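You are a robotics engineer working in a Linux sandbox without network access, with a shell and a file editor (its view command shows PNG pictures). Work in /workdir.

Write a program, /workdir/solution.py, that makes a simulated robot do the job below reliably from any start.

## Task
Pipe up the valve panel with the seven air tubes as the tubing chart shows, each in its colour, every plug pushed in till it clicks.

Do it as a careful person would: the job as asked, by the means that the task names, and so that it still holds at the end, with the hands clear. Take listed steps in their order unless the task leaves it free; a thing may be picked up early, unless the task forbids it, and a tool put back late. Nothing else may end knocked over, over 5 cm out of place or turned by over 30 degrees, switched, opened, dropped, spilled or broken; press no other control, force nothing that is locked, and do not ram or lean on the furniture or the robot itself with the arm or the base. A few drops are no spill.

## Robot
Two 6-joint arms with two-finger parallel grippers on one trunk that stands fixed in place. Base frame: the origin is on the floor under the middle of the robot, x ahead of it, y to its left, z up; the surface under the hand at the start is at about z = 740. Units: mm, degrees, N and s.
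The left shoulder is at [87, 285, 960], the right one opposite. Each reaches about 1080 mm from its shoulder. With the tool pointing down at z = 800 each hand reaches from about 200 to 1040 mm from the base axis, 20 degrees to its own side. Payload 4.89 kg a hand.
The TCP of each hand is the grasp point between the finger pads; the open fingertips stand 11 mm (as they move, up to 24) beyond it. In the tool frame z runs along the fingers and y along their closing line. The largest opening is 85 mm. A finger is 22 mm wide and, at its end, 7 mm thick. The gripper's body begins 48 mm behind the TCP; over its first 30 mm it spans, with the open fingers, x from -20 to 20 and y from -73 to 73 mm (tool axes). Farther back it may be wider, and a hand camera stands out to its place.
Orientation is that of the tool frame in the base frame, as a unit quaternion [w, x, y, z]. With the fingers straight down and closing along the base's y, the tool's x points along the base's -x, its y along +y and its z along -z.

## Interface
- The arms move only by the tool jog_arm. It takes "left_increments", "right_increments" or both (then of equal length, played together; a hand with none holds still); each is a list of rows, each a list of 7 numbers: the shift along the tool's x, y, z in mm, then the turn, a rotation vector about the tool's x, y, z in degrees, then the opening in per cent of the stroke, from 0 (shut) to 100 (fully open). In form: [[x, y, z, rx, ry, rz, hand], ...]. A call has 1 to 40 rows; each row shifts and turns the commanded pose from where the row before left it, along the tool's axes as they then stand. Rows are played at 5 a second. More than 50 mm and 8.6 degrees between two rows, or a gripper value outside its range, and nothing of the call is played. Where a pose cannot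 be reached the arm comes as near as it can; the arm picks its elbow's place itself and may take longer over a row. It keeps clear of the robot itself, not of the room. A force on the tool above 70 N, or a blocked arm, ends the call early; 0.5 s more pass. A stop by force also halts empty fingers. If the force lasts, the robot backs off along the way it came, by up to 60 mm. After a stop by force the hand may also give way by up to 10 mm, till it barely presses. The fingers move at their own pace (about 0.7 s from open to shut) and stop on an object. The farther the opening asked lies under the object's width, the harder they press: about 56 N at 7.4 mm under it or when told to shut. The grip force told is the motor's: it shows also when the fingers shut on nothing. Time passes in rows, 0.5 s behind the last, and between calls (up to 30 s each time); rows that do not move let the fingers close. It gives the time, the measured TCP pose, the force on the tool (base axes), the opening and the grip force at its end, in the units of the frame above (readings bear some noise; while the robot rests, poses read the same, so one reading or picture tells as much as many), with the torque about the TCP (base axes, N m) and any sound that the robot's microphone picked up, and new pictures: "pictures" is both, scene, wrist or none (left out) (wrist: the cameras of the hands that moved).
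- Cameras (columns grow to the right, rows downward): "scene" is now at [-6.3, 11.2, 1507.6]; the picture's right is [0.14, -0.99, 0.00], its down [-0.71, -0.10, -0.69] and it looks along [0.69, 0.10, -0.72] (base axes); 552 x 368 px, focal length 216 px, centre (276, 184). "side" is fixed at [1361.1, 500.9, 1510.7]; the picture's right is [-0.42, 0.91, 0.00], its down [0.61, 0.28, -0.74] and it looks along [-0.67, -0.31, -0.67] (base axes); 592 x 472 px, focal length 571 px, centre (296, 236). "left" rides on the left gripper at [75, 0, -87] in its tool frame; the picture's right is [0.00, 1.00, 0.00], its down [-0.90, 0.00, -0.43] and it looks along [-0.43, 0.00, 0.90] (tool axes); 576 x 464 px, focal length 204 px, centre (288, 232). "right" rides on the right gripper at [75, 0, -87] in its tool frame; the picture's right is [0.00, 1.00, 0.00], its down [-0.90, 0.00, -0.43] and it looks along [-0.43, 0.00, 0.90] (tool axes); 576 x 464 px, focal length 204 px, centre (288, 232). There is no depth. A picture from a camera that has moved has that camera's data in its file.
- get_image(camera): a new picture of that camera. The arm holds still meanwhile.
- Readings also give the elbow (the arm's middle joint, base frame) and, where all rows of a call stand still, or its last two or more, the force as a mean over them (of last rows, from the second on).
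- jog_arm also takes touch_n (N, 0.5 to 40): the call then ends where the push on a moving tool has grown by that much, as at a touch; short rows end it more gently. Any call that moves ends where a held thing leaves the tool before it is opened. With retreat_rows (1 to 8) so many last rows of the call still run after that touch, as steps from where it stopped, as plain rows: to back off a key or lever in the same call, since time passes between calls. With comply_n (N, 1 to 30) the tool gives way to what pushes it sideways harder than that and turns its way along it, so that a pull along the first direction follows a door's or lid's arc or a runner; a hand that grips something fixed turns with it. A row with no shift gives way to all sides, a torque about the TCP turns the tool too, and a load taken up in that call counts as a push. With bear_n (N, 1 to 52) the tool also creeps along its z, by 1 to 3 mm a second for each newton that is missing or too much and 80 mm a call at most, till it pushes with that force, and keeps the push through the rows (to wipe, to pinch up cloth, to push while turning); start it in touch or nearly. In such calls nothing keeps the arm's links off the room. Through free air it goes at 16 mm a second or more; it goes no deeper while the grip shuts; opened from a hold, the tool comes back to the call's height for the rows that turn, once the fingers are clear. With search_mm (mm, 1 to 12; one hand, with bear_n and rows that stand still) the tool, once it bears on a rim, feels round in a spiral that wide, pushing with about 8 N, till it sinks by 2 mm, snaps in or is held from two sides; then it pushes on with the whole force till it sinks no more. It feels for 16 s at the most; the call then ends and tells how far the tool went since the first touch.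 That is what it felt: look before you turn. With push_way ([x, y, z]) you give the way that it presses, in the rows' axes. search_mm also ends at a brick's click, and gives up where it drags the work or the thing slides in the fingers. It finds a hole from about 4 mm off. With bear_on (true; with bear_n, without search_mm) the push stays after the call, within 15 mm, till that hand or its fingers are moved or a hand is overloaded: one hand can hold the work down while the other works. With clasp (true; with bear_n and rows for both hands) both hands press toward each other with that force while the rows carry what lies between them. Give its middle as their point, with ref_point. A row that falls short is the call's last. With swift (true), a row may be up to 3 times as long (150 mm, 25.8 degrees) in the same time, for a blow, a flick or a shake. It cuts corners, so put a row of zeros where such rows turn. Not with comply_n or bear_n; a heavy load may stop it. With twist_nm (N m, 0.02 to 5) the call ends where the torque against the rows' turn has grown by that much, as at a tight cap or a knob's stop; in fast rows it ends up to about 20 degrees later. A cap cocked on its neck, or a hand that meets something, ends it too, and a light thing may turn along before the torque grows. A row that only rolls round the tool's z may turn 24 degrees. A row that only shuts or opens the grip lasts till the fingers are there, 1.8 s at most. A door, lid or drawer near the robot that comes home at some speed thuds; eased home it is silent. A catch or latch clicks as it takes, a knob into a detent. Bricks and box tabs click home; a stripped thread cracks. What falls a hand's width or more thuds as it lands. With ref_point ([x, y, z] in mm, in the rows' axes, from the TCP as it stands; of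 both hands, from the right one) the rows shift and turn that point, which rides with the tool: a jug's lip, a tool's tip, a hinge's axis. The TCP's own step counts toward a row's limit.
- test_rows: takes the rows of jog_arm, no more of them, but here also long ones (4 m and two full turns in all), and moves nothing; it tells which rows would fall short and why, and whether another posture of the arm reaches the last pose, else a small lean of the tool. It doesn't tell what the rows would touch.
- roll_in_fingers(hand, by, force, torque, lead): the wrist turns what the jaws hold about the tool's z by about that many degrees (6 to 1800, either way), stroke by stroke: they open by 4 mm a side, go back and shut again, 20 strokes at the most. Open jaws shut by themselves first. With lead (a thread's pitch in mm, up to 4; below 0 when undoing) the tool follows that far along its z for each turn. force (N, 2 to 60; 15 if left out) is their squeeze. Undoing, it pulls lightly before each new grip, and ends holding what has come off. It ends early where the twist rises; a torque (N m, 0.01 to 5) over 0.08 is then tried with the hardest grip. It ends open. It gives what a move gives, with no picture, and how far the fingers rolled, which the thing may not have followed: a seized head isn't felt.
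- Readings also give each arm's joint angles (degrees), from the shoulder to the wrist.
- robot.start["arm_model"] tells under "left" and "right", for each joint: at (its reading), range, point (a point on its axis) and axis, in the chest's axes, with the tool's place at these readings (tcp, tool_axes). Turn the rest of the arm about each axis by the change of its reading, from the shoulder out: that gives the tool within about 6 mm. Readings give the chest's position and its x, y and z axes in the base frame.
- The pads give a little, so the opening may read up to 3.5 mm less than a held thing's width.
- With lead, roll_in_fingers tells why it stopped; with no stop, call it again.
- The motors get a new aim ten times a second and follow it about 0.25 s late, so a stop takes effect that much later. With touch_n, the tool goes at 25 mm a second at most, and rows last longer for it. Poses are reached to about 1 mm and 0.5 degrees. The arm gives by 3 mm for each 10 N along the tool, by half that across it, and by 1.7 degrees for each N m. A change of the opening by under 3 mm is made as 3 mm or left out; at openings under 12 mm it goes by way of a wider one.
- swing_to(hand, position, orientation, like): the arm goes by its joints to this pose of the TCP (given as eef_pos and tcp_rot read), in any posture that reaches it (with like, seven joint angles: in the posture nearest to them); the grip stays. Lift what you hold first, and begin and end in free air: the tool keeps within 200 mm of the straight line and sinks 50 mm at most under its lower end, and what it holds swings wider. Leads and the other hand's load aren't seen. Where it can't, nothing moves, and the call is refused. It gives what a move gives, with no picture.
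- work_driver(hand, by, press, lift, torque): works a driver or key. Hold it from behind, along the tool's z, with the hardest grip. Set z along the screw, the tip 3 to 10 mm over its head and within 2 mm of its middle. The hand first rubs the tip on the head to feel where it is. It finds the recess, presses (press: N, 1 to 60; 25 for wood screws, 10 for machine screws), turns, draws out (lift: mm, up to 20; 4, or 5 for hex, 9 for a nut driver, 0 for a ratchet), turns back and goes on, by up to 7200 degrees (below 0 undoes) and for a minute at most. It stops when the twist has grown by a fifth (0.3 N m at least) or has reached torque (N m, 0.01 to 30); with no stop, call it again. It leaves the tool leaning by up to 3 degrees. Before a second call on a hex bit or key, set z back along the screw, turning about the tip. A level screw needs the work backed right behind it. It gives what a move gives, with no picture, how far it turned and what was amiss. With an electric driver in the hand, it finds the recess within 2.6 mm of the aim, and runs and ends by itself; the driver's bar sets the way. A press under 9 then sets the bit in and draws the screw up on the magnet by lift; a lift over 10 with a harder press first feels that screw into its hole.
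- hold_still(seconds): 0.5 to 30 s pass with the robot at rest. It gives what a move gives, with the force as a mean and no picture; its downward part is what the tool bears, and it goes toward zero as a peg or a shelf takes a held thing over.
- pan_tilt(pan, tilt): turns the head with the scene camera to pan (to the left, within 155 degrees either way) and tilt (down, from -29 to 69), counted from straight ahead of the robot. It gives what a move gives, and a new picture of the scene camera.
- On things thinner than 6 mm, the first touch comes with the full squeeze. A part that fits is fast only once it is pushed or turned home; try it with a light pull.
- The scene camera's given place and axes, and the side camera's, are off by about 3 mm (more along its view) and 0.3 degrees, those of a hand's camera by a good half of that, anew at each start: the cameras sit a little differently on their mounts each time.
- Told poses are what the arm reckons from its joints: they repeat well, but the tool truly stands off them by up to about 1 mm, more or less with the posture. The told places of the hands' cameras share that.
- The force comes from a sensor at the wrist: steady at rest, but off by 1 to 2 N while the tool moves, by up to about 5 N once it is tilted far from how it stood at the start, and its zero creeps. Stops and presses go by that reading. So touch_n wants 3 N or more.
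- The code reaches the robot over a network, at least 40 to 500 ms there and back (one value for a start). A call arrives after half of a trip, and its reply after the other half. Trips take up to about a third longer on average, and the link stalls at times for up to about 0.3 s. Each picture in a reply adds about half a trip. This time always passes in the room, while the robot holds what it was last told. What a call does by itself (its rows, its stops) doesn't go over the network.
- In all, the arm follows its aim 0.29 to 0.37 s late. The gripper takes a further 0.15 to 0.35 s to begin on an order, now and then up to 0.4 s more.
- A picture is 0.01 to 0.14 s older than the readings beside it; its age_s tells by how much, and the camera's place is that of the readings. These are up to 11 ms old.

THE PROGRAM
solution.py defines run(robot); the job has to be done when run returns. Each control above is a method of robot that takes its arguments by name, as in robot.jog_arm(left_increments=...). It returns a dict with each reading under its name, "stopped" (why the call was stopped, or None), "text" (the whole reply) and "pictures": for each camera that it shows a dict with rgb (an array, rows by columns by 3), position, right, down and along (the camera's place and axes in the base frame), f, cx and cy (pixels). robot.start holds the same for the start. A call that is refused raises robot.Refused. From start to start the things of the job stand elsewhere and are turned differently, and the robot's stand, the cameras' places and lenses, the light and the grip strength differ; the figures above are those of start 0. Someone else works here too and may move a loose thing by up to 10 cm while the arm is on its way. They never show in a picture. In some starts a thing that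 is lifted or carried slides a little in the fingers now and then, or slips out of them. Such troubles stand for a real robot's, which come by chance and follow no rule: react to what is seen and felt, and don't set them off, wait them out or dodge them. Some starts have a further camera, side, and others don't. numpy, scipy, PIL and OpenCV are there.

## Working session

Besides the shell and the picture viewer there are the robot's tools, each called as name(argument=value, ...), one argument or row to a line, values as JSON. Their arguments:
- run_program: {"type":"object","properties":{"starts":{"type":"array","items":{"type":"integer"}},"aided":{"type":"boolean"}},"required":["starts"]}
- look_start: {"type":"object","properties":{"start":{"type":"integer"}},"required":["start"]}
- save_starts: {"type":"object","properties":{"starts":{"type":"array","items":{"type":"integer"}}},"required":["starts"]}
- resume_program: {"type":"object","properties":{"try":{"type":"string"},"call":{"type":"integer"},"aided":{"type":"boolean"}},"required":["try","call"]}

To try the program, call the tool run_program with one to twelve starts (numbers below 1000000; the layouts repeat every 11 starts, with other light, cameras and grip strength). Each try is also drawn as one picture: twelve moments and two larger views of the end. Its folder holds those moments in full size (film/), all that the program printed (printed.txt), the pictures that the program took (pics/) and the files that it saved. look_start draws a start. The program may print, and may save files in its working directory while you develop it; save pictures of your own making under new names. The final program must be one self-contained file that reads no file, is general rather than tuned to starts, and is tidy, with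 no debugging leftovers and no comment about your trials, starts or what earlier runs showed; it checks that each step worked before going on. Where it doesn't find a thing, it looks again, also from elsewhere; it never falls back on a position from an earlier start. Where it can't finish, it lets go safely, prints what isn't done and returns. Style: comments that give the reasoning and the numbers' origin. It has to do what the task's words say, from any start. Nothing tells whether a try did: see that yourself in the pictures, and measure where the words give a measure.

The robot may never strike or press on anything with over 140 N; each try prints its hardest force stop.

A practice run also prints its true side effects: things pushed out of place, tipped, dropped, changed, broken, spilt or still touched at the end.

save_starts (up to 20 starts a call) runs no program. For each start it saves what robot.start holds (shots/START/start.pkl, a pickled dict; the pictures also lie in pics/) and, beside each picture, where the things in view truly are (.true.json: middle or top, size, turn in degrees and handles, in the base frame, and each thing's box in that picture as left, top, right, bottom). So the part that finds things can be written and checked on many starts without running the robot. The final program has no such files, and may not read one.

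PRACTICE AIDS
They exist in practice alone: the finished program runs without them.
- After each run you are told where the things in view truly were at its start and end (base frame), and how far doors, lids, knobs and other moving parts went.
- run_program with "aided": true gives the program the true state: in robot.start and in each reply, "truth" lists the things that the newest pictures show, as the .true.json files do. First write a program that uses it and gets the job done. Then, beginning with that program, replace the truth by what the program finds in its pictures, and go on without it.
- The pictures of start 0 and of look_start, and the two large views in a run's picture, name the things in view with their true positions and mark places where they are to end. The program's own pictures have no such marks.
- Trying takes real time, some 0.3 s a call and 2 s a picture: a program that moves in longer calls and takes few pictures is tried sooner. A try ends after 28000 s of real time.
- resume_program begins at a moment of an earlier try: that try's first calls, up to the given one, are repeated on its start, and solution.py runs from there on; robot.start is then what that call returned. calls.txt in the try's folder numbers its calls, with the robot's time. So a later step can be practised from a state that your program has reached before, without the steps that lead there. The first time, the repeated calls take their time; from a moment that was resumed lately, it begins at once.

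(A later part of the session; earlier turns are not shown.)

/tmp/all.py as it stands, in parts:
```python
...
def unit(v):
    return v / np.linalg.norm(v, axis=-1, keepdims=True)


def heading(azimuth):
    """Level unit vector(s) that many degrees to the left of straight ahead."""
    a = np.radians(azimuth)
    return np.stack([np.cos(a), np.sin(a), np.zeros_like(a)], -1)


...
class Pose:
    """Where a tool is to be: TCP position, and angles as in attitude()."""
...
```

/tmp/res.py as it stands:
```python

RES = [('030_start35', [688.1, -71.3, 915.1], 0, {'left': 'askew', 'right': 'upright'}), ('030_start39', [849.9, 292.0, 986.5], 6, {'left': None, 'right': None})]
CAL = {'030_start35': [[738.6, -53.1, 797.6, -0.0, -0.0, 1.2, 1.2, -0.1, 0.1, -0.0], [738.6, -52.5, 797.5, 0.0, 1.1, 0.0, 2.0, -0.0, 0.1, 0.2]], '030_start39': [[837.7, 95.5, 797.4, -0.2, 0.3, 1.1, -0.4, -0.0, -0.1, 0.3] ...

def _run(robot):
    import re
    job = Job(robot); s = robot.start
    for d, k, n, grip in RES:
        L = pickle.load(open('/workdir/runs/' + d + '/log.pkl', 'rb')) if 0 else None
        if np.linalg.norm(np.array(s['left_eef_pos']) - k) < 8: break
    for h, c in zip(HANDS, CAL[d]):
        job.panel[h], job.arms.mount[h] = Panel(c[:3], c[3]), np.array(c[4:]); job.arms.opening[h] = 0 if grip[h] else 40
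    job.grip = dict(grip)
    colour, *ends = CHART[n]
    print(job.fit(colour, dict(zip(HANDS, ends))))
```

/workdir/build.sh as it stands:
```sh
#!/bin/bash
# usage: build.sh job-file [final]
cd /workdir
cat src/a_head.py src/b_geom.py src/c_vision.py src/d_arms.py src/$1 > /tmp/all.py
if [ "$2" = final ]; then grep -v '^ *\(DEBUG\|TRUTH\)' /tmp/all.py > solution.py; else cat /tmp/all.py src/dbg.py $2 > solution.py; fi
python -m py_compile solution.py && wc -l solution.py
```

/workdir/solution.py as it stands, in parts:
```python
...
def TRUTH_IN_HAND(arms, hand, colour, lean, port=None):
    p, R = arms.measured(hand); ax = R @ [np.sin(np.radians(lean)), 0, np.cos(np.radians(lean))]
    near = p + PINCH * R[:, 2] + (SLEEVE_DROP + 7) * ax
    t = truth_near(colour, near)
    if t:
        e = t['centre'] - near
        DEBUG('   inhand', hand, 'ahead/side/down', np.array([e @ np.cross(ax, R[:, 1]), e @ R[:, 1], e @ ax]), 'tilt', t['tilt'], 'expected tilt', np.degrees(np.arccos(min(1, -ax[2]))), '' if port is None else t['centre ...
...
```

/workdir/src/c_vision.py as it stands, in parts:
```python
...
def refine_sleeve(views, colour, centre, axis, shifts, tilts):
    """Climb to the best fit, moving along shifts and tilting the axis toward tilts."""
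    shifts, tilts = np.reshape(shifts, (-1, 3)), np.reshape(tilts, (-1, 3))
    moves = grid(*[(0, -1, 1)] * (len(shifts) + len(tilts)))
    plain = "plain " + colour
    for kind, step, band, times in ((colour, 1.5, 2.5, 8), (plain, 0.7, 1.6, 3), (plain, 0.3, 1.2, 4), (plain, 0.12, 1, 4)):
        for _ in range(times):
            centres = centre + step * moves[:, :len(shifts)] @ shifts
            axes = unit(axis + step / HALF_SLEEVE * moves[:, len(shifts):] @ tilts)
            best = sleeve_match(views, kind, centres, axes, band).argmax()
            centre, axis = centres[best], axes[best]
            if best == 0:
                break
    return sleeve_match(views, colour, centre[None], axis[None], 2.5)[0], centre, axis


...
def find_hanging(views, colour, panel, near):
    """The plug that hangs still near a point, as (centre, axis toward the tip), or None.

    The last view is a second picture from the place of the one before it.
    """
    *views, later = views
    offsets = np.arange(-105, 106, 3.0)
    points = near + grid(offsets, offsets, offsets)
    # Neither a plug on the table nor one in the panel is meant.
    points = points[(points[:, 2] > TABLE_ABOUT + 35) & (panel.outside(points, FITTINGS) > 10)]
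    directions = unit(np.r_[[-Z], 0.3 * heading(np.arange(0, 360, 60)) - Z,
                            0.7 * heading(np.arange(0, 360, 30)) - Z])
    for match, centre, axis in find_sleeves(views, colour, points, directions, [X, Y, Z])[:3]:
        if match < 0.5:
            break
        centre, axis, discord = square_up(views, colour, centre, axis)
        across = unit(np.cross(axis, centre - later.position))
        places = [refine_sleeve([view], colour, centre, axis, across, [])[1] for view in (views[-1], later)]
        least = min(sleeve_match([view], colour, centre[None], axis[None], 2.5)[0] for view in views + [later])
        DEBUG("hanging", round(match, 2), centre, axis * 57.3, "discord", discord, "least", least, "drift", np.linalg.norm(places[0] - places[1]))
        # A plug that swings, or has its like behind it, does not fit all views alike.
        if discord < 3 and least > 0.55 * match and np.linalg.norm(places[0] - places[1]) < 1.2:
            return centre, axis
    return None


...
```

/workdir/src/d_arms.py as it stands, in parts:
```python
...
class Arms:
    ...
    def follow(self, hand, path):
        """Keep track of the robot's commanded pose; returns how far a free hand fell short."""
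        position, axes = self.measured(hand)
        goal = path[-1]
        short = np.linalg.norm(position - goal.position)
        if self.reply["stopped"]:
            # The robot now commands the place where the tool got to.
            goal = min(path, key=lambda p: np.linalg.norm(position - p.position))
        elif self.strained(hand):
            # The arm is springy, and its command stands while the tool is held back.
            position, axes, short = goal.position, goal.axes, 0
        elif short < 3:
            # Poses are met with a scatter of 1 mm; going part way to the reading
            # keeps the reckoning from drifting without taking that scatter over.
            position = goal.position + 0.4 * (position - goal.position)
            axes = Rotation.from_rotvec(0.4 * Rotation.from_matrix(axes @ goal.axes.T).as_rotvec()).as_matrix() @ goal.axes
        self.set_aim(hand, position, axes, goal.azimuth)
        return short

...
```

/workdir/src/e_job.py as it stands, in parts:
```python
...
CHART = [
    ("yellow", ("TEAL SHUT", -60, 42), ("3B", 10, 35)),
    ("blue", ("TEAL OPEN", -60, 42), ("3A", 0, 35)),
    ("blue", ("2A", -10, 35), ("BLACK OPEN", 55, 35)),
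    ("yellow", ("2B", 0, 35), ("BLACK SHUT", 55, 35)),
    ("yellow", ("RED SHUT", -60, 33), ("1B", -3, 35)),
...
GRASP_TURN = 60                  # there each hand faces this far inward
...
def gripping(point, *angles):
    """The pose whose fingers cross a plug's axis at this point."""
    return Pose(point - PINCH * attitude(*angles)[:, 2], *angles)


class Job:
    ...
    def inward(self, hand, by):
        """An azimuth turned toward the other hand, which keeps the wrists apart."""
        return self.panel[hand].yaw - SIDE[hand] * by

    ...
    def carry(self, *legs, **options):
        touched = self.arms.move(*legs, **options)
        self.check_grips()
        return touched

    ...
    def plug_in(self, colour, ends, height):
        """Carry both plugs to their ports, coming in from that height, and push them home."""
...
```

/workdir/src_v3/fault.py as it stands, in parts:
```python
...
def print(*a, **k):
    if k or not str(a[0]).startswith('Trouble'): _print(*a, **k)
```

```bash
cd /workdir && head -c 29000 src/e_job.py
```

```text
# --------------------------------------------------------------------- job

# The tubing chart: colour, then (port, azimuth, lean) for the left and the right
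# hand. A fitted tube stands as an arch 125 mm high, so the order works from the
# middle of the panel outward, and each hand leans away from the arches there are.
CHART = [
    ("yellow", ("TEAL SHUT", -60, 42), ("3B", 10, 35)),
    ("blue", ("TEAL OPEN", -60, 42), ("3A", 0, 35)),
    ("blue", ("2A", -10, 35), ("BLACK OPEN", 55, 35)),
    ("yellow", ("2B", 0, 35), ("BLACK SHUT", 55, 35)),
    ("yellow", ("RED SHUT", -60, 33), ("1B", -3, 35)),
    ("blue", ("RED OPEN", -60, 33), ("1A", -3, 35)),
    ("black", ("AIR OUT", -85, 33), ("AIR IN", 0, 35)),
]

# Places in the panel's frame, as (x, y, z, azimuth, lean) for left and right.
CALIBRATION = [((60, 90, 110, 0, 10), (60, -190, 110, 0, 10)),
               ((40, 40, 80, -55, 30), (40, -150, 80, 55, 30)),
               ((10, 30, 60, -10, 30), (10, -170, 60, 10, 30)),
               ((60, 70, 90, -80, 15), (60, -190, 90, 80, 15))]
SURVEY = [((-100, 240, 190, 0, 5), (-100, -340, 190, 0, 5)),
          ((-100, 90, 190, -20, 0), (-100, -190, 190, 20, 0)),
          ((0, 380, 190, -30, 0), (0, -470, 190, 30, 0))]
PARKED = {"left": (-120, 380, 190, -30, 0), "right": (-120, -480, 190, 30, 0)}
STATION = (-140, -60, 55)        # where a hanging plug is taken: over the free table
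GRASP_TURN = 60                  # there each hand faces this far inward
CLEAR = 190                      # a TCP this high passes over the arches

FINGERTIP = 23.5                 # the nearly shut fingertips, beyond the TCP
PINCH = 12                       # where a plug's axis crosses the fingers' centre line
SLEEVE_DROP = 9                  # the sleeve's middle below that; the fingers clear the collar by 7 mm
TIP_DROP = SLEEVE_DROP + HALF_SLEEVE + STEM


def gripping(point, *angles):
    """The pose whose fingers cross a plug's axis at this point."""
    return Pose(point - PINCH * attitude(*angles)[:, 2], *angles)


class Job:
    def __init__(self, robot):
        self.arms = Arms(robot)
        self.panel = {}                        # as each hand's own camera and joints see it
        self.grip = {h: None for h in HANDS}   # "flat", "upright", "askew", "tube" or None
        self.seated = set()                    # the hands whose plug has clicked home
        self.way_out = None                    # among the ports: heights to rise to, poses to go back to
        self.missed = []                       # places where picking up came to nothing
        self.drawn = 0                         # plugs that were pulled out again on purpose

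    def local(self, hand, x, y, z, azimuth, lean):
        panel = self.panel[hand]
        return Pose(panel.to_base((x, y, z)), panel.yaw + azimuth, lean)

    def both(self, places):
        return {h: self.local(h, *place) for h, place in zip(HANDS, places)}

    def inward(self, hand, by):
        """An azimuth turned toward the other hand, which keeps the wrists apart."""
        return self.panel[hand].yaw - SIDE[hand] * by

    def station(self, hand):
        """Where a hanging plug is taken; near the robot's middle, as the upper arm is almost stretched."""
        x, y, z = self.panel[hand].to_base(STATION)
        return np.array([x, np.clip(y, -40, 40), z])

    def has_sleeve(self, hand):
        """A 13 mm sleeve reads 12.7 between the shut pads, the bare tube 1.6."""
        return self.arms.opening[hand] == 0 and 11 < self.arms.gap(hand) < 14

    def check_grips(self):
        for hand in HANDS:
            if self.grip[hand] not in (None, "tube") and not self.has_sleeve(hand):
                raise Trouble("the plug slipped from the %s hand" % hand)

    def carry(self, *legs, **options):
        touched = self.arms.move(*legs, **options)
        self.check_grips()
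        return touched

    # ---- finding the panel

    def locate(self):
        """Find the panel, and with it how each camera sits on its hand."""
        arms = self.arms
        for attempt, aside in enumerate((None, 130, 330)):
            if aside:
                arms.move({h: Pose((620, SIDE[h] * aside, TABLE_ABOUT + 290), 0, 12) for h in HANDS}, look=True)
            rough = find_panel([arms.view(h) for h in HANDS])
            if rough is None:
                continue
            self.panel = {h: rough for h in HANDS}
            views = {h: [] for h in HANDS}
            for places in CALIBRATION:
                # Another try looks from a little farther back, where the light falls otherwise.
                arms.move({h: pose.shifted(-15 * attempt * X) for h, pose in self.both(places).items()}, look=True)
                for hand in HANDS:
                    views[hand].append(arms.view(hand))
            fits = {h: calibrate(views[h], rough) for h in HANDS}
            if all(fits.values()):
                for hand in HANDS:
                    self.panel[hand], arms.mount[hand] = fits[hand]
                return
        raise Trouble("the panel's ports are not to be seen")

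    # ---- taking a tube

    def pick_pose(self, hand, centre, axis):
        """Fingers straight down over a lying sleeve, the camera on the side of its tip."""
        bearing = azimuth_of(centre - (60, 420 * SIDE[hand], 0))
        azimuth = bearing + wrap(azimuth_of(-axis) - bearing)
        return Pose(centre + (FINGERTIP - SLEEVE_RADIUS) * Z, azimuth, 0), abs(azimuth - bearing)

    def choose(self, colour):
        """Look over the table; returns the hand and the plug that is best to take."""
        choices = []
        for places in SURVEY:
            self.arms.move(self.both(places), look=True)
            for hand in HANDS:
                view = self.arms.view(hand)
                for drawback, centre, axis in find_lying(view, colour, self.panel[hand], 420):
                    drawback += np.linalg.norm(centre - view.position) / 300
                    drawback += 2 * sum(np.linalg.norm(centre - place) < 20 for place in self.missed)
                    drawback += 3 * (self.pick_pose(hand, centre, axis)[1] > 150)
                    choices.append((drawback, hand, centre, axis))
            # A plug in the open, 400 mm from the camera, comes to less than this.
            if any(choice[0] < 2.2 for choice in choices):
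                break
        if not choices:
            raise Trouble("no %s plug is to be seen" % colour)
        return min(choices, key=lambda choice: choice[0])[1:]

    def sight_lying(self, hand, colour, centre, axis):
        """Look at a lying plug from close above till its place is sure; returns (centre, axis)."""
        arms, panel = self.arms, self.panel[hand]
        for _ in range(5):
            pose = self.pick_pose(hand, centre, axis)[0]
            over = pose.shifted((panel.origin[2] + CLEAR - pose.position[2]) * Z)
            legs = [{hand: over}] if np.linalg.norm((arms.pose[hand].position - over.position)[:2]) > 70 else []
            # Each further look is from another side, where glare and shadow fall otherwise.
            aside = (0, 30, -30)[len(self.missed) % 3] * heading(pose.azimuth + 90)
            arms.move(*legs, {hand: pose.shifted(80 * Z + aside)}, opening={hand: 21}, look=True)
            self.missed.append(centre)
            # Someone may have moved the tube meanwhile, by 100 mm at the most.
            plugs = [plug for plug in find_lying(arms.view(hand), colour, panel, 220)
                     if np.linalg.norm(plug[1] - centre) < 120]
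            if plugs:
                before = centre, axis
                _, centre, axis = min(plugs, key=lambda plug: np.linalg.norm(plug[1] - centre) / 15 + plug[0])
                TRUTH(colour, centre + 7 * axis)
                if np.linalg.norm(centre - before[0]) < 12 and axis @ before[1] > 0.95:
                    return centre, axis
        raise Trouble("the plug is not where it seemed to be")

    def pick(self, colour):
        """Lift a tube off the table by one plug."""
        arms = self.arms
        hand, centre, axis = self.choose(colour)
        arms.move({OTHER[hand]: self.local(OTHER[hand], *PARKED[OTHER[hand]])})
        centre, axis = self.sight_lying(hand, colour, centre, axis)
        pose = self.pick_pose(hand, centre, axis)[0]
        arms.move({hand: pose.shifted(70 * Z)})
        if arms.move({hand: pose.shifted(18 * Z)}, pace=5, touch=10):
            raise Trouble("something is in the way of the plug")
        arms.move({hand: pose.shifted(-4 * Z)}, pace=3, touch=5)
        arms.move(opening={hand: 0})
        if not self.has_sleeve(hand):
            arms.move(opening={hand: 21})
            raise Trouble("the fingers did not shut on the sleeve alone")
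        self.grip[hand], self.missed = "flat", []
        # Rising toward the far end peels the tube off the table without dragging it.
        # That high, an arm reaches neither far ahead nor far across the robot's middle.
        top = pose.shifted(385 * Z - 170 * axis)
        top.position[:2] = self.station(hand)[0], SIDE[hand] * max(SIDE[hand] * top.position[1], -20)
        self.carry({hand: pose.shifted(200 * Z - 70 * axis)}, {hand: top}, pace=35)

    def sight_hanging(self, hand, colour, near):
        """Look at the plug that hangs near a point till its place is sure; returns (centre, axis)."""
        arms = self.arms
        # Another height shifts aside what lies behind the plug, or hides it.
        for attempt, height in enumerate((85, 65, 100, 75, 125, 85, 70, 100)):
            # Seen along the table's length, the plug has plain table behind it. But
            # a tilted one may show end on that way, and needs views farther apart.
            wide, views = attempt % 2, []
            for turn in (112, GRASP_TURN, 10) if wide else (112, 86, GRASP_TURN):
                azimuth = self.inward(hand, turn)
                self.carry({hand: Pose(near - 55 * heading(azimuth) + height * Z, azimuth, 25)}, opening={hand: 85}, look=True)
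                views.append(arms.view(hand))
            plug = find_hanging(views + [arms.view(hand, fresh=True)], colour, self.panel[hand], near)
            if plug is None:
                arms.wait(8)        # a swing dies down in about half a minute
            elif np.linalg.norm(plug[0] - near) < 35 and (wide or -plug[1][2] > np.cos(np.radians(25))):
                return plug
            else:
                near = plug[0]
        raise Trouble("no hanging plug is to be seen")

    def grasp(self, hand, centre, axis, lean):
        """A pose that takes this hanging plug at that angle to the fingers, or None.

        A plug hangs within 15 degrees of plumb, but by up to 50 off if a fall has
        kinked its tube. The hand tilts with it, as far as there is room.
        """
        for turn in GRASP_TURN + np.array([0, 15, -15, 30, -30, 45, -45]):
            azimuth = self.inward(hand, turn)
            tilt = np.degrees(np.arcsin(axis @ heading(azimuth)))
            bank = np.degrees(np.arctan2(axis @ heading(azimuth + 90), -axis[2]))
            pose = gripping(centre - SLEEVE_DROP * axis, azimuth, lean + tilt, bank)
            fingers = pose.axes[:, 2]
            # Steeper, the gripper's body would push the tube away; flatter, the forearm
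            # would meet the table; and the arm has to come from its own side.
            if (pose.lean > 18 and -fingers[2] > np.cos(np.radians(70))
                    and abs(wrap(azimuth_of(fingers) - self.inward(hand, GRASP_TURN))) < 55):
                return pose
        return None

    def turn_tube(self, hand, near, angle):
        """Turn the tube that hangs from this hand; returns where its far plug then hangs."""
        pose = self.arms.pose[hand]
        place = pose.position + turned(near - pose.position, angle)
        back = max(place[0] - near[0], 0) * X           # no nearer to the panel
        self.carry({hand: Pose(pose.position - back, pose.azimuth + angle, pose.lean)})
        return place - back

    def take_hanging(self, hand, colour, near, lean):
        """Take the plug that hangs near a point, so that it stands upright at that lean."""
        arms = self.arms
        for turns_left in (2, 1, 0):
            centre, axis = self.sight_hanging(hand, colour, near)
            TRUTH(colour, centre + 7 * axis)
            pose = self.grasp(hand, centre, axis, lean)
            if pose:
                break
            if not turns_left:
                raise Trouble("the plug hangs too much askew")
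            # A plug that points at this hand is turned to point away from it.
            azimuth = self.inward(hand, GRASP_TURN)
            self.carry({hand: Pose(centre - 125 * heading(azimuth) + 85 * Z, azimuth, 25)})
            near = self.turn_tube(OTHER[hand], near, np.copysign(45, wrap(azimuth - azimuth_of(axis))))
        self.carry({hand: pose.shifted(-40 * heading(pose.azimuth))}, opening={hand: 45})
        self.carry({hand: pose}, pace=15)
        arms.move(opening={hand: 0}, look=True)
        TRUTH_IN_HAND(arms, hand, colour, lean)
        if not self.has_sleeve(hand):
            self.let_go(hand)
            raise Trouble("the fingers missed the hanging plug")
        self.grip[hand] = "upright"

    def let_go(self, hand):
        """Open, and back away from the plug that the other hand keeps hanging."""
        pose = self.arms.pose[hand]
        self.grip[hand] = None
        self.arms.move(opening={hand: 50})
        self.carry({hand: pose.shifted(-65 * heading(pose.azimuth) + 10 * Z)})

    def take_tube(self, colour, leans):
        """From whatever the hands hold, come to hold both plugs upright."""
        if not any(self.grip.values()):
            self.pick(colour)
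        if "upright" not in self.grip.values():
            upper = next(h for h in HANDS if self.grip[h])
            lower, azimuth = OTHER[upper], self.inward(upper, 90)
            station = self.station(lower)
            # From a flat grip the far plug hangs 68 mm ahead of the TCP and 305 below.
            # Facing along the table keeps the whole tube well behind its front edge.
            self.carry({upper: Pose(station - 68 * heading(azimuth) + 305 * Z, azimuth, 0)}, pace=35)
            self.take_hanging(lower, colour, station, leans[lower])
        for lower in HANDS:
            if self.grip[lower] == "upright":
                continue
            # From an upright grip the tube arches over, and its far plug hangs some
            # 40 mm aside and 235 below. A plug is brought to point down there before
            # it is let go, since the tube keeps a bend that it is left with.
            upper = OTHER[lower]
            station, beside = self.station(lower), SIDE[lower] * heading(self.panel[lower].yaw + 90)
            up, low = self.inward(upper, GRASP_TURN), self.inward(lower, GRASP_TURN)
            legs = [{upper: gripping(station + 110 * Z, up, leans[upper]),
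                     lower: Pose(station + 170 * Z + 160 * beside, low, 35)},
                    {upper: gripping(station + 243 * Z, up, leans[upper])}]
            if self.grip[lower]:
                legs[1][lower] = gripping(station + 40 * beside, low, 75 if self.grip[lower] == "flat" else leans[lower])
            self.carry(*legs)
            DEBUG_SIDE(self.arms.robot)
            if self.grip[lower]:
                self.let_go(lower)
            self.take_hanging(lower, colour, station + 40 * beside, leans[lower])

    # ---- plugging in

    def plug_in(self, colour, ends, height):
        """Carry both plugs to their ports, coming in from that height, and push them home."""
        arms = self.arms
        home = {h: gripping(self.panel[h].port(port) + TIP_DROP * Z, self.panel[h].yaw + azimuth, lean)
                for h, (port, azimuth, lean) in ends.items()}
        # Come in low and across the new arch, so that no hand descends on an old one.
        way = heading(0.7 * azimuth_of(np.cross(home["left"].position - home["right"].position, Z)))
        start = {h: home[h].shifted(height * Z - 130 * way) for h in HANDS}
        self.carry(start)
        DEBUG_SIDE(arms.robot)
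        self.way_out = {h: home[h].position[2] + 12 for h in HANDS}, start
        if self.carry({h: home[h].shifted(10 * Z - 15 * way) for h in HANDS},
                      {h: home[h].shifted(10 * Z) for h in HANDS}, pace=5, touch=12, look=True):
            raise Trouble("something is in the way of the ports")
        DEBUG_SIDE(arms.robot)
        for hand in HANDS:
            port = self.panel[hand].port(ends[hand][0])
            collar = find_collar(arms.view(hand), port, 4)
            DEBUG("collar", hand, None if collar is None else (collar - port) @ attitude(home[hand].azimuth, 0))
            TRUTH_IN_HAND(arms, hand, colour, ends[hand][2], port)
            if collar is not None:
                home[hand] = home[hand].shifted(collar - port)
        # Both holes are found before either plug is pushed, so the tube is seldom half
        # fitted. The one whose depth is farthest from the usual 6 mm is pushed first.
        seekers = {h: self.holes(h, home[h]) for h in HANDS}
        found = {h: next(seekers[h], False) for h in HANDS}
        for hand in sorted(HANDS, key=lambda h: (found[h], -abs(home[h].position[2] - arms.height(h) - 6))):
            while found[hand] and not self.push(hand, home[hand]):
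                found[hand] = next(seekers[hand], False)
            if not found[hand]:
                self.grip[hand] = "askew"
                raise Trouble("the plug does not go into " + ends[hand][0])

    def bear(self, hand, force, rows, **options):
        """Bear down on a plug, and note it if it clicks home."""
        if self.arms.bear(hand, force, rows, **options):
            self.seated.add(hand)

    def holes(self, hand, home):
        """Feel round the port; yields each time that the stem may stand in its mouth."""
        arms = self.arms
        # The search finds a hole from 4 mm off. The jaws centre a plug sideways,
        # so a larger error can only lie along the fingers' plane.
        for ahead in (0, 6, -6):
            now = arms.pose[hand]
            self.carry({hand: now.shifted((home.position[2] + 7 - now.position[2]) * Z)},
                       {hand: home.shifted(ahead * heading(home.azimuth) + 7 * Z)}, pace=10)
            self.bear(hand, 11, 2, search_mm=6)
            self.check_grips()
            depth = home.position[2] - arms.height(hand)
            DEBUG("probe", hand, ahead, "depth", depth, "sunk", -arms.reply.get("the %s tool went since the first touch" % hand, (0, 0, 0))[2])
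            # This light push takes a stem 4 to 10 mm in; beside the collar it drops 13 or more.
            if hand in self.seated or depth < 12:
                yield True

    def press(self, hand, home):
        """Push ever harder till the plug clicks, then ease off; returns the depth reached."""
        arms = self.arms
        # Side loads jam the stem, so the hand gives way to them. The force is
        # raised in steps, as from 40 N on the sleeve creeps through the fingers.
        for force in (34, 43, 52):
            self.bear(hand, force, 9, comply_n=2)
            depth = home.position[2] - arms.height(hand)
            DEBUG("push", hand, force, "depth", depth, "snap" * (hand in self.seated))
            # A stem that has not even reached the seal, 4 mm in, stands on the rim.
            if hand in self.seated or depth < 2.5 or arms.reply["stopped"] or not self.has_sleeve(hand):
                break
        # The springy arm is now commanded up to 30 mm deeper than it stands, and would
        # dive onto the panel if the fingers opened. A slight push takes that back.
        for _ in range(4):
            if arms.strained(hand):
                self.bear(hand, 2, 10, comply_n=2)
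        self.check_grips()
        return depth

    def push(self, hand, home):
        """Push a plug home from the mouth of its hole; True if it clicked."""
        arms = self.arms
        for _ in range(3):
            depth = self.press(hand, home)
            pose = arms.pose[hand]
            if hand not in self.seated:
                # A stem that is well in holds against a light pull, and can be gripped anew.
                self.carry({hand: pose.shifted(8 * Z)}, pace=4)
                if arms.height(hand) > pose.position[2] + 4:
                    return False
                arms.move({hand: pose})
            elif depth < STEM + 6:
                # Deeper than this, the fingertips may rest on the collar and take the push.
                return True
            arms.move(opening={hand: 21})
            arms.move({hand: pose.shifted((depth - STEM + (0 if hand in self.seated else 4)) * Z)})
            self.carry(opening={hand: 0})
        return hand in self.seated

    def withdraw(self):
        """Open a little and draw both hands out along their fingers, the way that hooks nothing."""
        arms = self.arms
        self.grip = {h: None for h in HANDS}
        arms.move(opening={h: 22 for h in HANDS})
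        goal = {}
        for hand in HANDS:
            pose = arms.pose[hand]
            rise = self.panel[hand].origin[2] + CLEAR - pose.position[2]
            goal[hand] = pose.shifted(pose.axes[:, 2] * max(rise, 0) / pose.axes[2, 2])
        # A tube that brushes a finger slides off it at a pull far below what holds a plug.
        if all(arms.move(goal, pace=5, touch=8) for _ in range(3)):
            raise Trouble("a hand is caught on a tube")
        self.seated, self.way_out = set(), None
        DEBUG_SIDE(arms.robot)

    # ---- setting things right

    def take_stock(self):
        """Note which hands have lost their plug; the fingers may still pinch its tube."""
        for hand in HANDS:
            if self.grip[hand] and not self.has_sleeve(hand):
                self.grip[hand] = "tube" if self.arms.gap(hand) > 0.8 else None

    def lay_down(self):
        """Put the tube back on the free table, trailing it out lengthwise."""
        arms = self.arms
        holders = [h for h in HANDS if self.grip[h]]
        for hand in holders[1:]:
            self.let_go(hand)
        for hand in holders[:1]:
            side, other = SIDE[hand], OTHER[hand]
            x, y, _ = self.panel[hand].to_local(self.station(hand) + 15 * X)
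            arms.move({hand: self.local(hand, x, y, 330, -60 * side, 20),
                       other: self.local(other, x, y - 280 * side, CLEAR, 45 * side, 10)}, pace=35)
            arms.move({hand: self.local(hand, x, y + 290 * side, TABLE + 75, -90 * side, 10)}, pace=25)
            arms.move({hand: arms.pose[hand].shifted(-38 * Z)}, pace=5, touch=5)
            self.grip[hand] = None
            arms.move(opening={hand: 40})
            arms.move({hand: arms.pose[hand].shifted((CLEAR - TABLE) * Z)})

    def recover(self, afresh):
        """Get clear of the panel with whatever is still held; afresh also lays that down."""
        arms = self.arms
        self.take_stock()
        if self.way_out:
            # Straight up first, which draws a stem out of its port, even one that has clicked.
            heights, poses = self.way_out
            for _ in range(8):
                low = [h for h in HANDS if arms.height(h) < heights[h]]
                if low:
                    arms.move({h: arms.pose[h].shifted(8 * Z) for h in low}, pace=4)
            self.drawn, self.seated = self.drawn + len(self.seated), set()
            arms.move(poses, pace=15)
            self.way_out = None
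            self.take_stock()
        for hand in HANDS:
            if self.grip[hand] == "tube" and self.grip[OTHER[hand]]:
                self.let_go(hand)
        for hand in HANDS:
            if not self.grip[hand]:
                pose = arms.pose[hand]
                rise = max(self.panel[hand].origin[2] + CLEAR - pose.position[2], 0)
                back = max(pose.position[0] - 880, 0)        # that high, the arm reaches no farther
                aside = 120 * SIDE[hand] * bool(self.grip[OTHER[hand]])
                arms.move({hand: pose.shifted((-back, aside, rise))}, opening={hand: 40})
        if afresh or not {"flat", "upright"} & set(self.grip.values()):
            self.lay_down()

    def give_up(self):
        """Put down what is held and clear the hands, as far as that can be done."""
        for step in (lambda: self.recover(afresh=True), self.withdraw):
            try:
                step()
            except Trouble as trouble:
                print("While letting go: %s." % trouble)
        self.seated, self.way_out = set(), None

    def stand_back(self):
        """Take the empty hands well away from the tubes."""
        try:
            self.arms.move({h: self.arms.pose[h].shifted(40 * Z) for h in HANDS},
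                           {h: self.local(h, *PARKED[h]).shifted(40 * Z) for h in HANDS})
        except Trouble as trouble:
            print("While standing back: %s." % trouble)

    def fit(self, colour, ends):
        """Fit one tube, trying again after trouble; True if both plugs clicked home."""
        for attempt in range(10):
            try:
                if len(self.seated) < 2:
                    if attempt:
                        self.recover(afresh=attempt % 4 == 0)
                    self.take_tube(colour, {h: ends[h][2] for h in HANDS})
                    self.plug_in(colour, ends, (50, 75, 35)[attempt % 3])
                self.withdraw()
                return True
            except Trouble as trouble:
                DEBUG("TROUBLE", trouble)
                print("Trouble with the tube for %s: %s." % (ends["left"][0], trouble))
                DEBUG_SIDE(self.arms.robot)
                DEBUG_LIMIT()
        self.give_up()
        return False


def run(robot):
    job = Job(robot)
    try:
        job.locate()
    except Trouble as trouble:
        print("Not done: no tube is fitted, as %s." % trouble)
        return
    undone = []
    for colour, *ends in CHART:
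        DEBUG("=====", colour, ends)
        if not job.fit(colour, dict(zip(HANDS, ends))):
            undone.append("the %s tube from %s to %s" % (colour, ends[0][0], ends[1][0]))
    job.stand_back()
    if job.arms.sounds.count("pop") > job.drawn:
        undone.append("a fitted plug that was heard to come out again")
    print("Not done: %s." % ", ".join(undone) if undone else "All seven tubes are in; every plug has clicked.")
```

```bash
cd /workdir && cp -r src src_v4 && python - <<'E'
import re
p='src/e_job.py'; s=open(p).read()
old=s[s.index("        # Another height shifts aside what lies behind the plug, or hides it."):s.index("                azimuth = self.inward(hand, turn)\n                self.carry({hand: Pose(near - 55")]
new='''        # Seen along the table's length, the plug has plain table behind it. But a
        # tilted one may show end on from any one side, and needs views farther apart.
        close, wide, between = (112, 86, GRASP_TURN), (112, GRASP_TURN, 10), (86, 35, 10)
        # Another height shifts aside what lies behind the plug, or hides it.
        for turns, height in zip((close, wide, close, between) * 2, (85, 65, 100, 75, 125, 85, 70, 100)):
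            views = []
            for turn in turns:
'''
s=s.replace(old,new)
s=s.replace("(wide or -plug[1][2] > np.cos(np.radians(25)))","(turns != close or -plug[1][2] > np.cos(np.radians(25)))")
open(p,'w').write(s)
p='src/c_vision.py'; s=open(p).read()
old='''    directions = unit(np.r_[[-Z], 0.3 * heading(np.arange(0, 360, 60)) - Z,
                            0.7 * heading(np.arange(0, 360, 30)) - Z])
'''
new='''    # Plumb, and tilted every way by 17, 35 and 54 degrees.
    directions = unit(np.concatenate([[-Z]] + [slope * heading(np.arange(0, 360, step)) - Z
                                               for slope, step in ((0.3, 60), (0.7, 30), (1.4, 30))]))
'''
assert old in s
s=s.replace(old,new)
open(p,'w').write(s)
E
cat mkres.py; cat src/res.py; cat src/dbg.py; python mkres.py 030_start35:62:0:askew:upright && ./build.sh e_job.py /tmp/res.py
```

```text
import sys,re,pickle
# usage: mkres.py run:call:tube:leftgrip:rightgrip ...
RES=[];CAL={}
for a in sys.argv[1:]:
    d,k,n,l,r=a.split(':'); L=pickle.load(open('runs/'+d+'/log.pkl','rb'))
    CAL[d]=[[float(x) for x in re.findall(r'\[([^]]*)\]',t)[1].split()] for t in open('runs/'+d+'/debug.txt') if 'calib' in t][-2:]
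    RES.append((d,list(L[int(k)]['left_eef_pos']),int(n),{'left':l or None,'right':r or None}))
open('/tmp/res.py','w').write('\nRES = %r\nCAL = %r\n'%(RES,CAL)+open('src/res.py').read())

def _run(robot):
    import re
    job = Job(robot); s = robot.start
    for d, k, n, grip in RES:
        L = pickle.load(open('/workdir/runs/' + d + '/log.pkl', 'rb')) if 0 else None
        if np.linalg.norm(np.array(s['left_eef_pos']) - k) < 8: break
    for h, c in zip(HANDS, CAL[d]):
        job.panel[h], job.arms.mount[h] = Panel(c[:3], c[3]), np.array(c[4:]); job.arms.opening[h] = 0 if grip[h] else 40
    job.grip = dict(grip)
    colour, *ends = CHART[n]
    print(job.fit(colour, dict(zip(HANDS, ends))))


np.set_printoptions(precision=1, suppress=True, linewidth=190)
import pickle, sys, traceback
LOG = []
OUT = open('debug.txt', 'w')
def DEBUG(*a): print('     ', *[round(float(x), 2) if isinstance(x, (float, np.floating)) else x for x in a], file=OUT, flush=True)
def DEBUG_MOVE(arms, hands, paths):
    r = arms.reply
    f = sys._getframe(2)
    while f.f_code.co_name in ('carry', 'move', 'bear', '<genexpr>'): f = f.f_back
    tag = f'{f.f_code.co_name}:{f.f_lineno}'
    for h in hands:
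        p = np.array(r[h + '_eef_pos'])
        print(f'#{len(LOG)} {r["time"]} {tag} {h[0].upper()}', p, 'err', (p - paths[h][-1].position).round(1), 'az %.0f ln %.1f bk %.0f' % tuple(arms.pose[h].angles),
              'F', r[h + '_contact_force'], 'gap', r[h + '_finger_gap'], r.get('heard') or '', (r['stopped'] or '').replace('the force on the tool changed by as much as was asked', 'TOUCH')[:90], file=OUT, flush=True)
def truth_near(colour, near):
    for o in LOG[::-1][:3]:
        L = [t for t in o.get('truth', []) if t['name'] == colour + ' tube plug']
        if L:
            t = min(L, key=lambda t: np.linalg.norm(t['centre'] - near))
            return t if np.linalg.norm(t['centre'] - near) < 40 else None
def TRUTH(colour, near):
    t = truth_near(colour, near)
    if t: DEBUG('   truth', t['centre'], 'tilt', t['tilt'], 'truth-est', (t['centre'] - near).round(1))
def TRUTH_IN_HAND(arms, hand, colour, lean, port=None):
    p, R = arms.measured(hand); ax = R @ [np.sin(np.radians(lean)), 0, np.cos(np.radians(lean))]
    near = p + PINCH * R[:, 2] + (SLEEVE_DROP + 7) * ax
    t = truth_near(colour, near)
    if t:
        e = t['centre'] - near
        DEBUG('   inhand', hand, 'ahead/side/down', np.array([e @ np.cross(ax, R[:, 1]), e @ R[:, 1], e @ ax]), 'tilt', t['tilt'], 'expected tilt', np.degrees(np.arccos(min(1, -ax[2]))), '' if port is None else t['centre'] - port)
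class Spy:
    def __init__(s, r): s._r = r; s.start = r.start; s.Refused = r.Refused
    def __getattr__(s, k):
        f = getattr(s._r, k)
        def g(**kw):
            o = f(**kw); LOG.append(o); return o
        return g
def DEBUG_SIDE(robot):
    if 'side' in robot.start['pictures']: robot.get_image(camera='side')
TROUBLES = []
class Enough(Exception): pass
def DEBUG_LIMIT():
    TROUBLES.append(1)
    if len(TROUBLES) >= 5: raise Enough()
_run = run
def run(robot):
    try: _run(Spy(robot))
    except Enough: print('enough')
    finally: pickle.dump([robot.start] + LOG, open('log.pkl', 'wb'))
1135 solution.py
```

resume_program(
  try="030_start35",
  call=62,
  aided=true,
)

```text
start 35: the program ran to its end; ended at 400 s after 72 calls; force stops 0; side effects: none; picture: runs/035_start35/film.png
truly, at the start (base frame, mm): black air tube middle [670.0, 137.0, 743.0]; black tube plug middle [669.0, 304.0, 746.0], turned -150.0 degrees; black tube plug middle [671.0, -30.0, 746.0], turned -149.0 degrees; blue air tube middle [617.0, 90.0, 743.0]; blue tube plug middle [612.0, 257.0, 746.0], turned -151.0 degrees; blue tube plug middle [624.0, -77.0, 746.0], turned -12.0 degrees; yellow air tube middle [675.0, -348.0, 743.0]; yellow tube plug middle [666.0, -181.0, 746.0], turned -5.0 degrees; yellow tube plug middle [682.0, -514.0, 746.0], turned -151.0 degrees; blue air tube middle [660.0, 200.0, 743.0]; blue tube plug middle [657.0, 367.0, 746.0], turned -165.0 degrees; blue tube plug middle [656.0, 33.0, 746.0], turned -7.0 degrees; yellow air tube middle [627.0, -245.0, 743.0]; yellow tube plug middle [584.0, -84.0, 746.0], turned 4.0 degrees; yellow tube plug middle [665.0, -408.0, 746.0], turned -127.0 degrees; blue air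 tube middle [559.0, 168.0, 743.0]
truly, at the end (base frame, mm): black air tube middle [670.0, 137.0, 743.0]; black tube plug middle [671.0, -30.0, 746.0], turned -149.0 degrees; blue air tube middle [617.0, 90.0, 743.0]; blue tube plug middle [624.0, -77.0, 746.0], turned -11.0 degrees; yellow air tube middle [675.0, -348.0, 743.0]; yellow tube plug middle [666.0, -181.0, 746.0], turned -5.0 degrees; yellow tube plug middle [682.0, -514.0, 746.0], turned -151.0 degrees; blue air tube middle [660.0, 200.0, 743.0]; blue tube plug middle [656.0, 33.0, 746.0], turned -7.0 degrees; yellow air tube middle [627.0, -245.0, 743.0]; yellow tube plug middle [584.0, -84.0, 747.0], turned 15.0 degrees; yellow tube plug middle [666.0, -408.0, 746.0], turned -168.0 degrees; blue air tube middle [559.0, 168.0, 743.0]; blue tube plug middle [573.0, 335.0, 746.0], turned -158.0 degrees; blue tube plug middle [545.0, 2.0, 746.0], turned -19.0 degrees; yellow air tube middle [816.0, -205.0, 846.0]
Trouble with the tube for TEAL SHUT: the plug does not go into TEAL SHUT.
True
```

```bash
cd /workdir && grep -v '^#' runs/035_start35/debug.txt | cut -c1-190 | head -70
```

```text
      hanging 0.78 [607.    2.1 858.6] [-18.9 -39.1 -37.3] discord 0.18 least 0.25 drift 0.06
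      hanging 0.94 [601.4   2.2 860.6] [  3.4 -38.9 -42. ] discord 0.69 least 0.83 drift 0.0
      collar left [ 0.2 -0.3  0. ]
      collar right [-0.1  0.   0. ]
      probe left 0 depth -0.98 sunk 3.4
      probe right 0 depth 7.03 sunk 6.1
      push left 34 depth 0.82 
      probe left 6 depth 15.72 sunk 20.0
      probe left -6 depth 9.82 sunk 13.0
      push left 34 depth 11.62 
      push left 43 depth 16.22 
      push left 52 depth 18.72 
      TROUBLE the plug does not go into TEAL SHUT
      hanging 0.91 [609.   -4.1 848.2] [  0.5 -22.2 -52.8] discord 0.28 least 0.76 drift 0.06
      collar left [-0.3 -0.1  0. ]
      collar right [-0.4  0.1  0. ]
      probe left 0 depth 9.82 sunk 7.4
      probe right 0 depth 6.63 sunk 5.9
      push left 34 depth 16.42 snap
      push right 34 depth 13.83 snap
```

```bash
cd /workdir && ./build.sh e_job.py final && grep -n 'DEBUG\|TRUTH\|open(\|pickle\|truth' solution.py; python -m pyflakes solution.py 2>/dev/null || echo "no pyflakes"; awk 'length>120' solution.py | wc -l; awk 'length>120 {print FILENAME": "FNR": "length}' solution.py; python - <<'E'
import ast,re
s=open('/workdir/solution.py').read()
t=ast.parse(s)
names=[n.name for n in ast.walk(t) if isinstance(n,(ast.FunctionDef,ast.ClassDef))]
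names+=[x.id for n in t.body if isinstance(n,ast.Assign) for tg in n.targets for x in ast.walk(tg) if isinstance(x,ast.Name)]
for n in names:
    if len(re.findall(r'\b'+n+r'\b',s))<2: print('unused',n)
for f in ast.walk(t):
    if isinstance(f,ast.FunctionDef):
        st={x.id for x in ast.walk(f) if isinstance(x,ast.Name) and isinstance(x.ctx,ast.Store)}|{a.arg for a in f.args.args}
        ld={x.id for x in ast.walk(f) if isinstance(x,ast.Name) and isinstance(x.ctx,ast.Load)}
        if st-ld-{'_','self'}: print(f.name, st-ld)
E
```

```text
1048 solution.py
no pyflakes
4
solution.py: 292: 124
solution.py: 534: 123
solution.py: 743: 127
solution.py: 835: 121
unused run
plug_in {'colour'}
```

```bash
cd /workdir && python - <<'E'
p='src/e_job.py'; s=open(p).read()
def rep(a,b):
    global s
    assert s.count(a)==1,(a,s.count(a)); s=s.replace(a,b)
rep("def plug_in(self, colour, ends, height):","def plug_in(self, ends, height):")
rep("self.plug_in(colour, ends, (50","self.plug_in(ends, (50")
rep("TRUTH_IN_HAND(arms, hand, colour, ends[hand][2], port)","TRUTH_IN_HAND(arms, hand, [c for c, l, r in CHART if l == ends['left']][0], ends[hand][2], port)")
rep("""                self.carry({hand: Pose(near - 55 * heading(azimuth) + height * Z, azimuth, 25)}, opening={hand: 85}, look=True)
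""","""                pose = Pose(near - 55 * heading(azimuth) + height * Z, azimuth, 25)
                self.carry({hand: pose}, opening={hand: 85}, look=True)
""")
rep("""                legs[1][lower] = gripping(station + 40 * beside, low, 75 if self.grip[lower] == "flat" else leans[lower])
""","""                lean = 75 if self.grip[lower] == "flat" else leans[lower]
                legs[1][lower] = gripping(station + 40 * beside, low, lean)
""")
open(p,'w').write(s)
p='src/c_vision.py'; s=open(p).read()
rep("""    for kind, step, band, times in ((colour, 1.5, 2.5, 8), (plain, 0.7, 1.6, 3), (plain, 0.3, 1.2, 4), (plain, 0.12, 1, 4)):
""","""    for kind, step, band, times in ((colour, 1.5, 2.5, 8), (plain, 0.7, 1.6, 3),
                                    (plain, 0.3, 1.2, 4), (plain, 0.12, 1, 4)):
""")
open(p,'w').write(s)
p='src/d_arms.py'; s=open(p).read()
rep("""            axes = Rotation.from_rotvec(0.4 * Rotation.from_matrix(axes @ goal.axes.T).as_rotvec()).as_matrix() @ goal.axes
""","""            off = Rotation.from_matrix(axes @ goal.axes.T).as_rotvec()
            axes = Rotation.from_rotvec(0.4 * off).as_matrix() @ goal.axes
""")
open(p,'w').write(s)
E
./build.sh e_job.py final && awk 'length>120' solution.py | wc -l && grep -c 'DEBUG\|TRUTH' solution.py; md5sum solution.py; cp solution.py final_v1.py
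```

```text
1052 solution.py
0
0
da70a5dc954e0fc8b7f3f3e18644c5eb  solution.py
```

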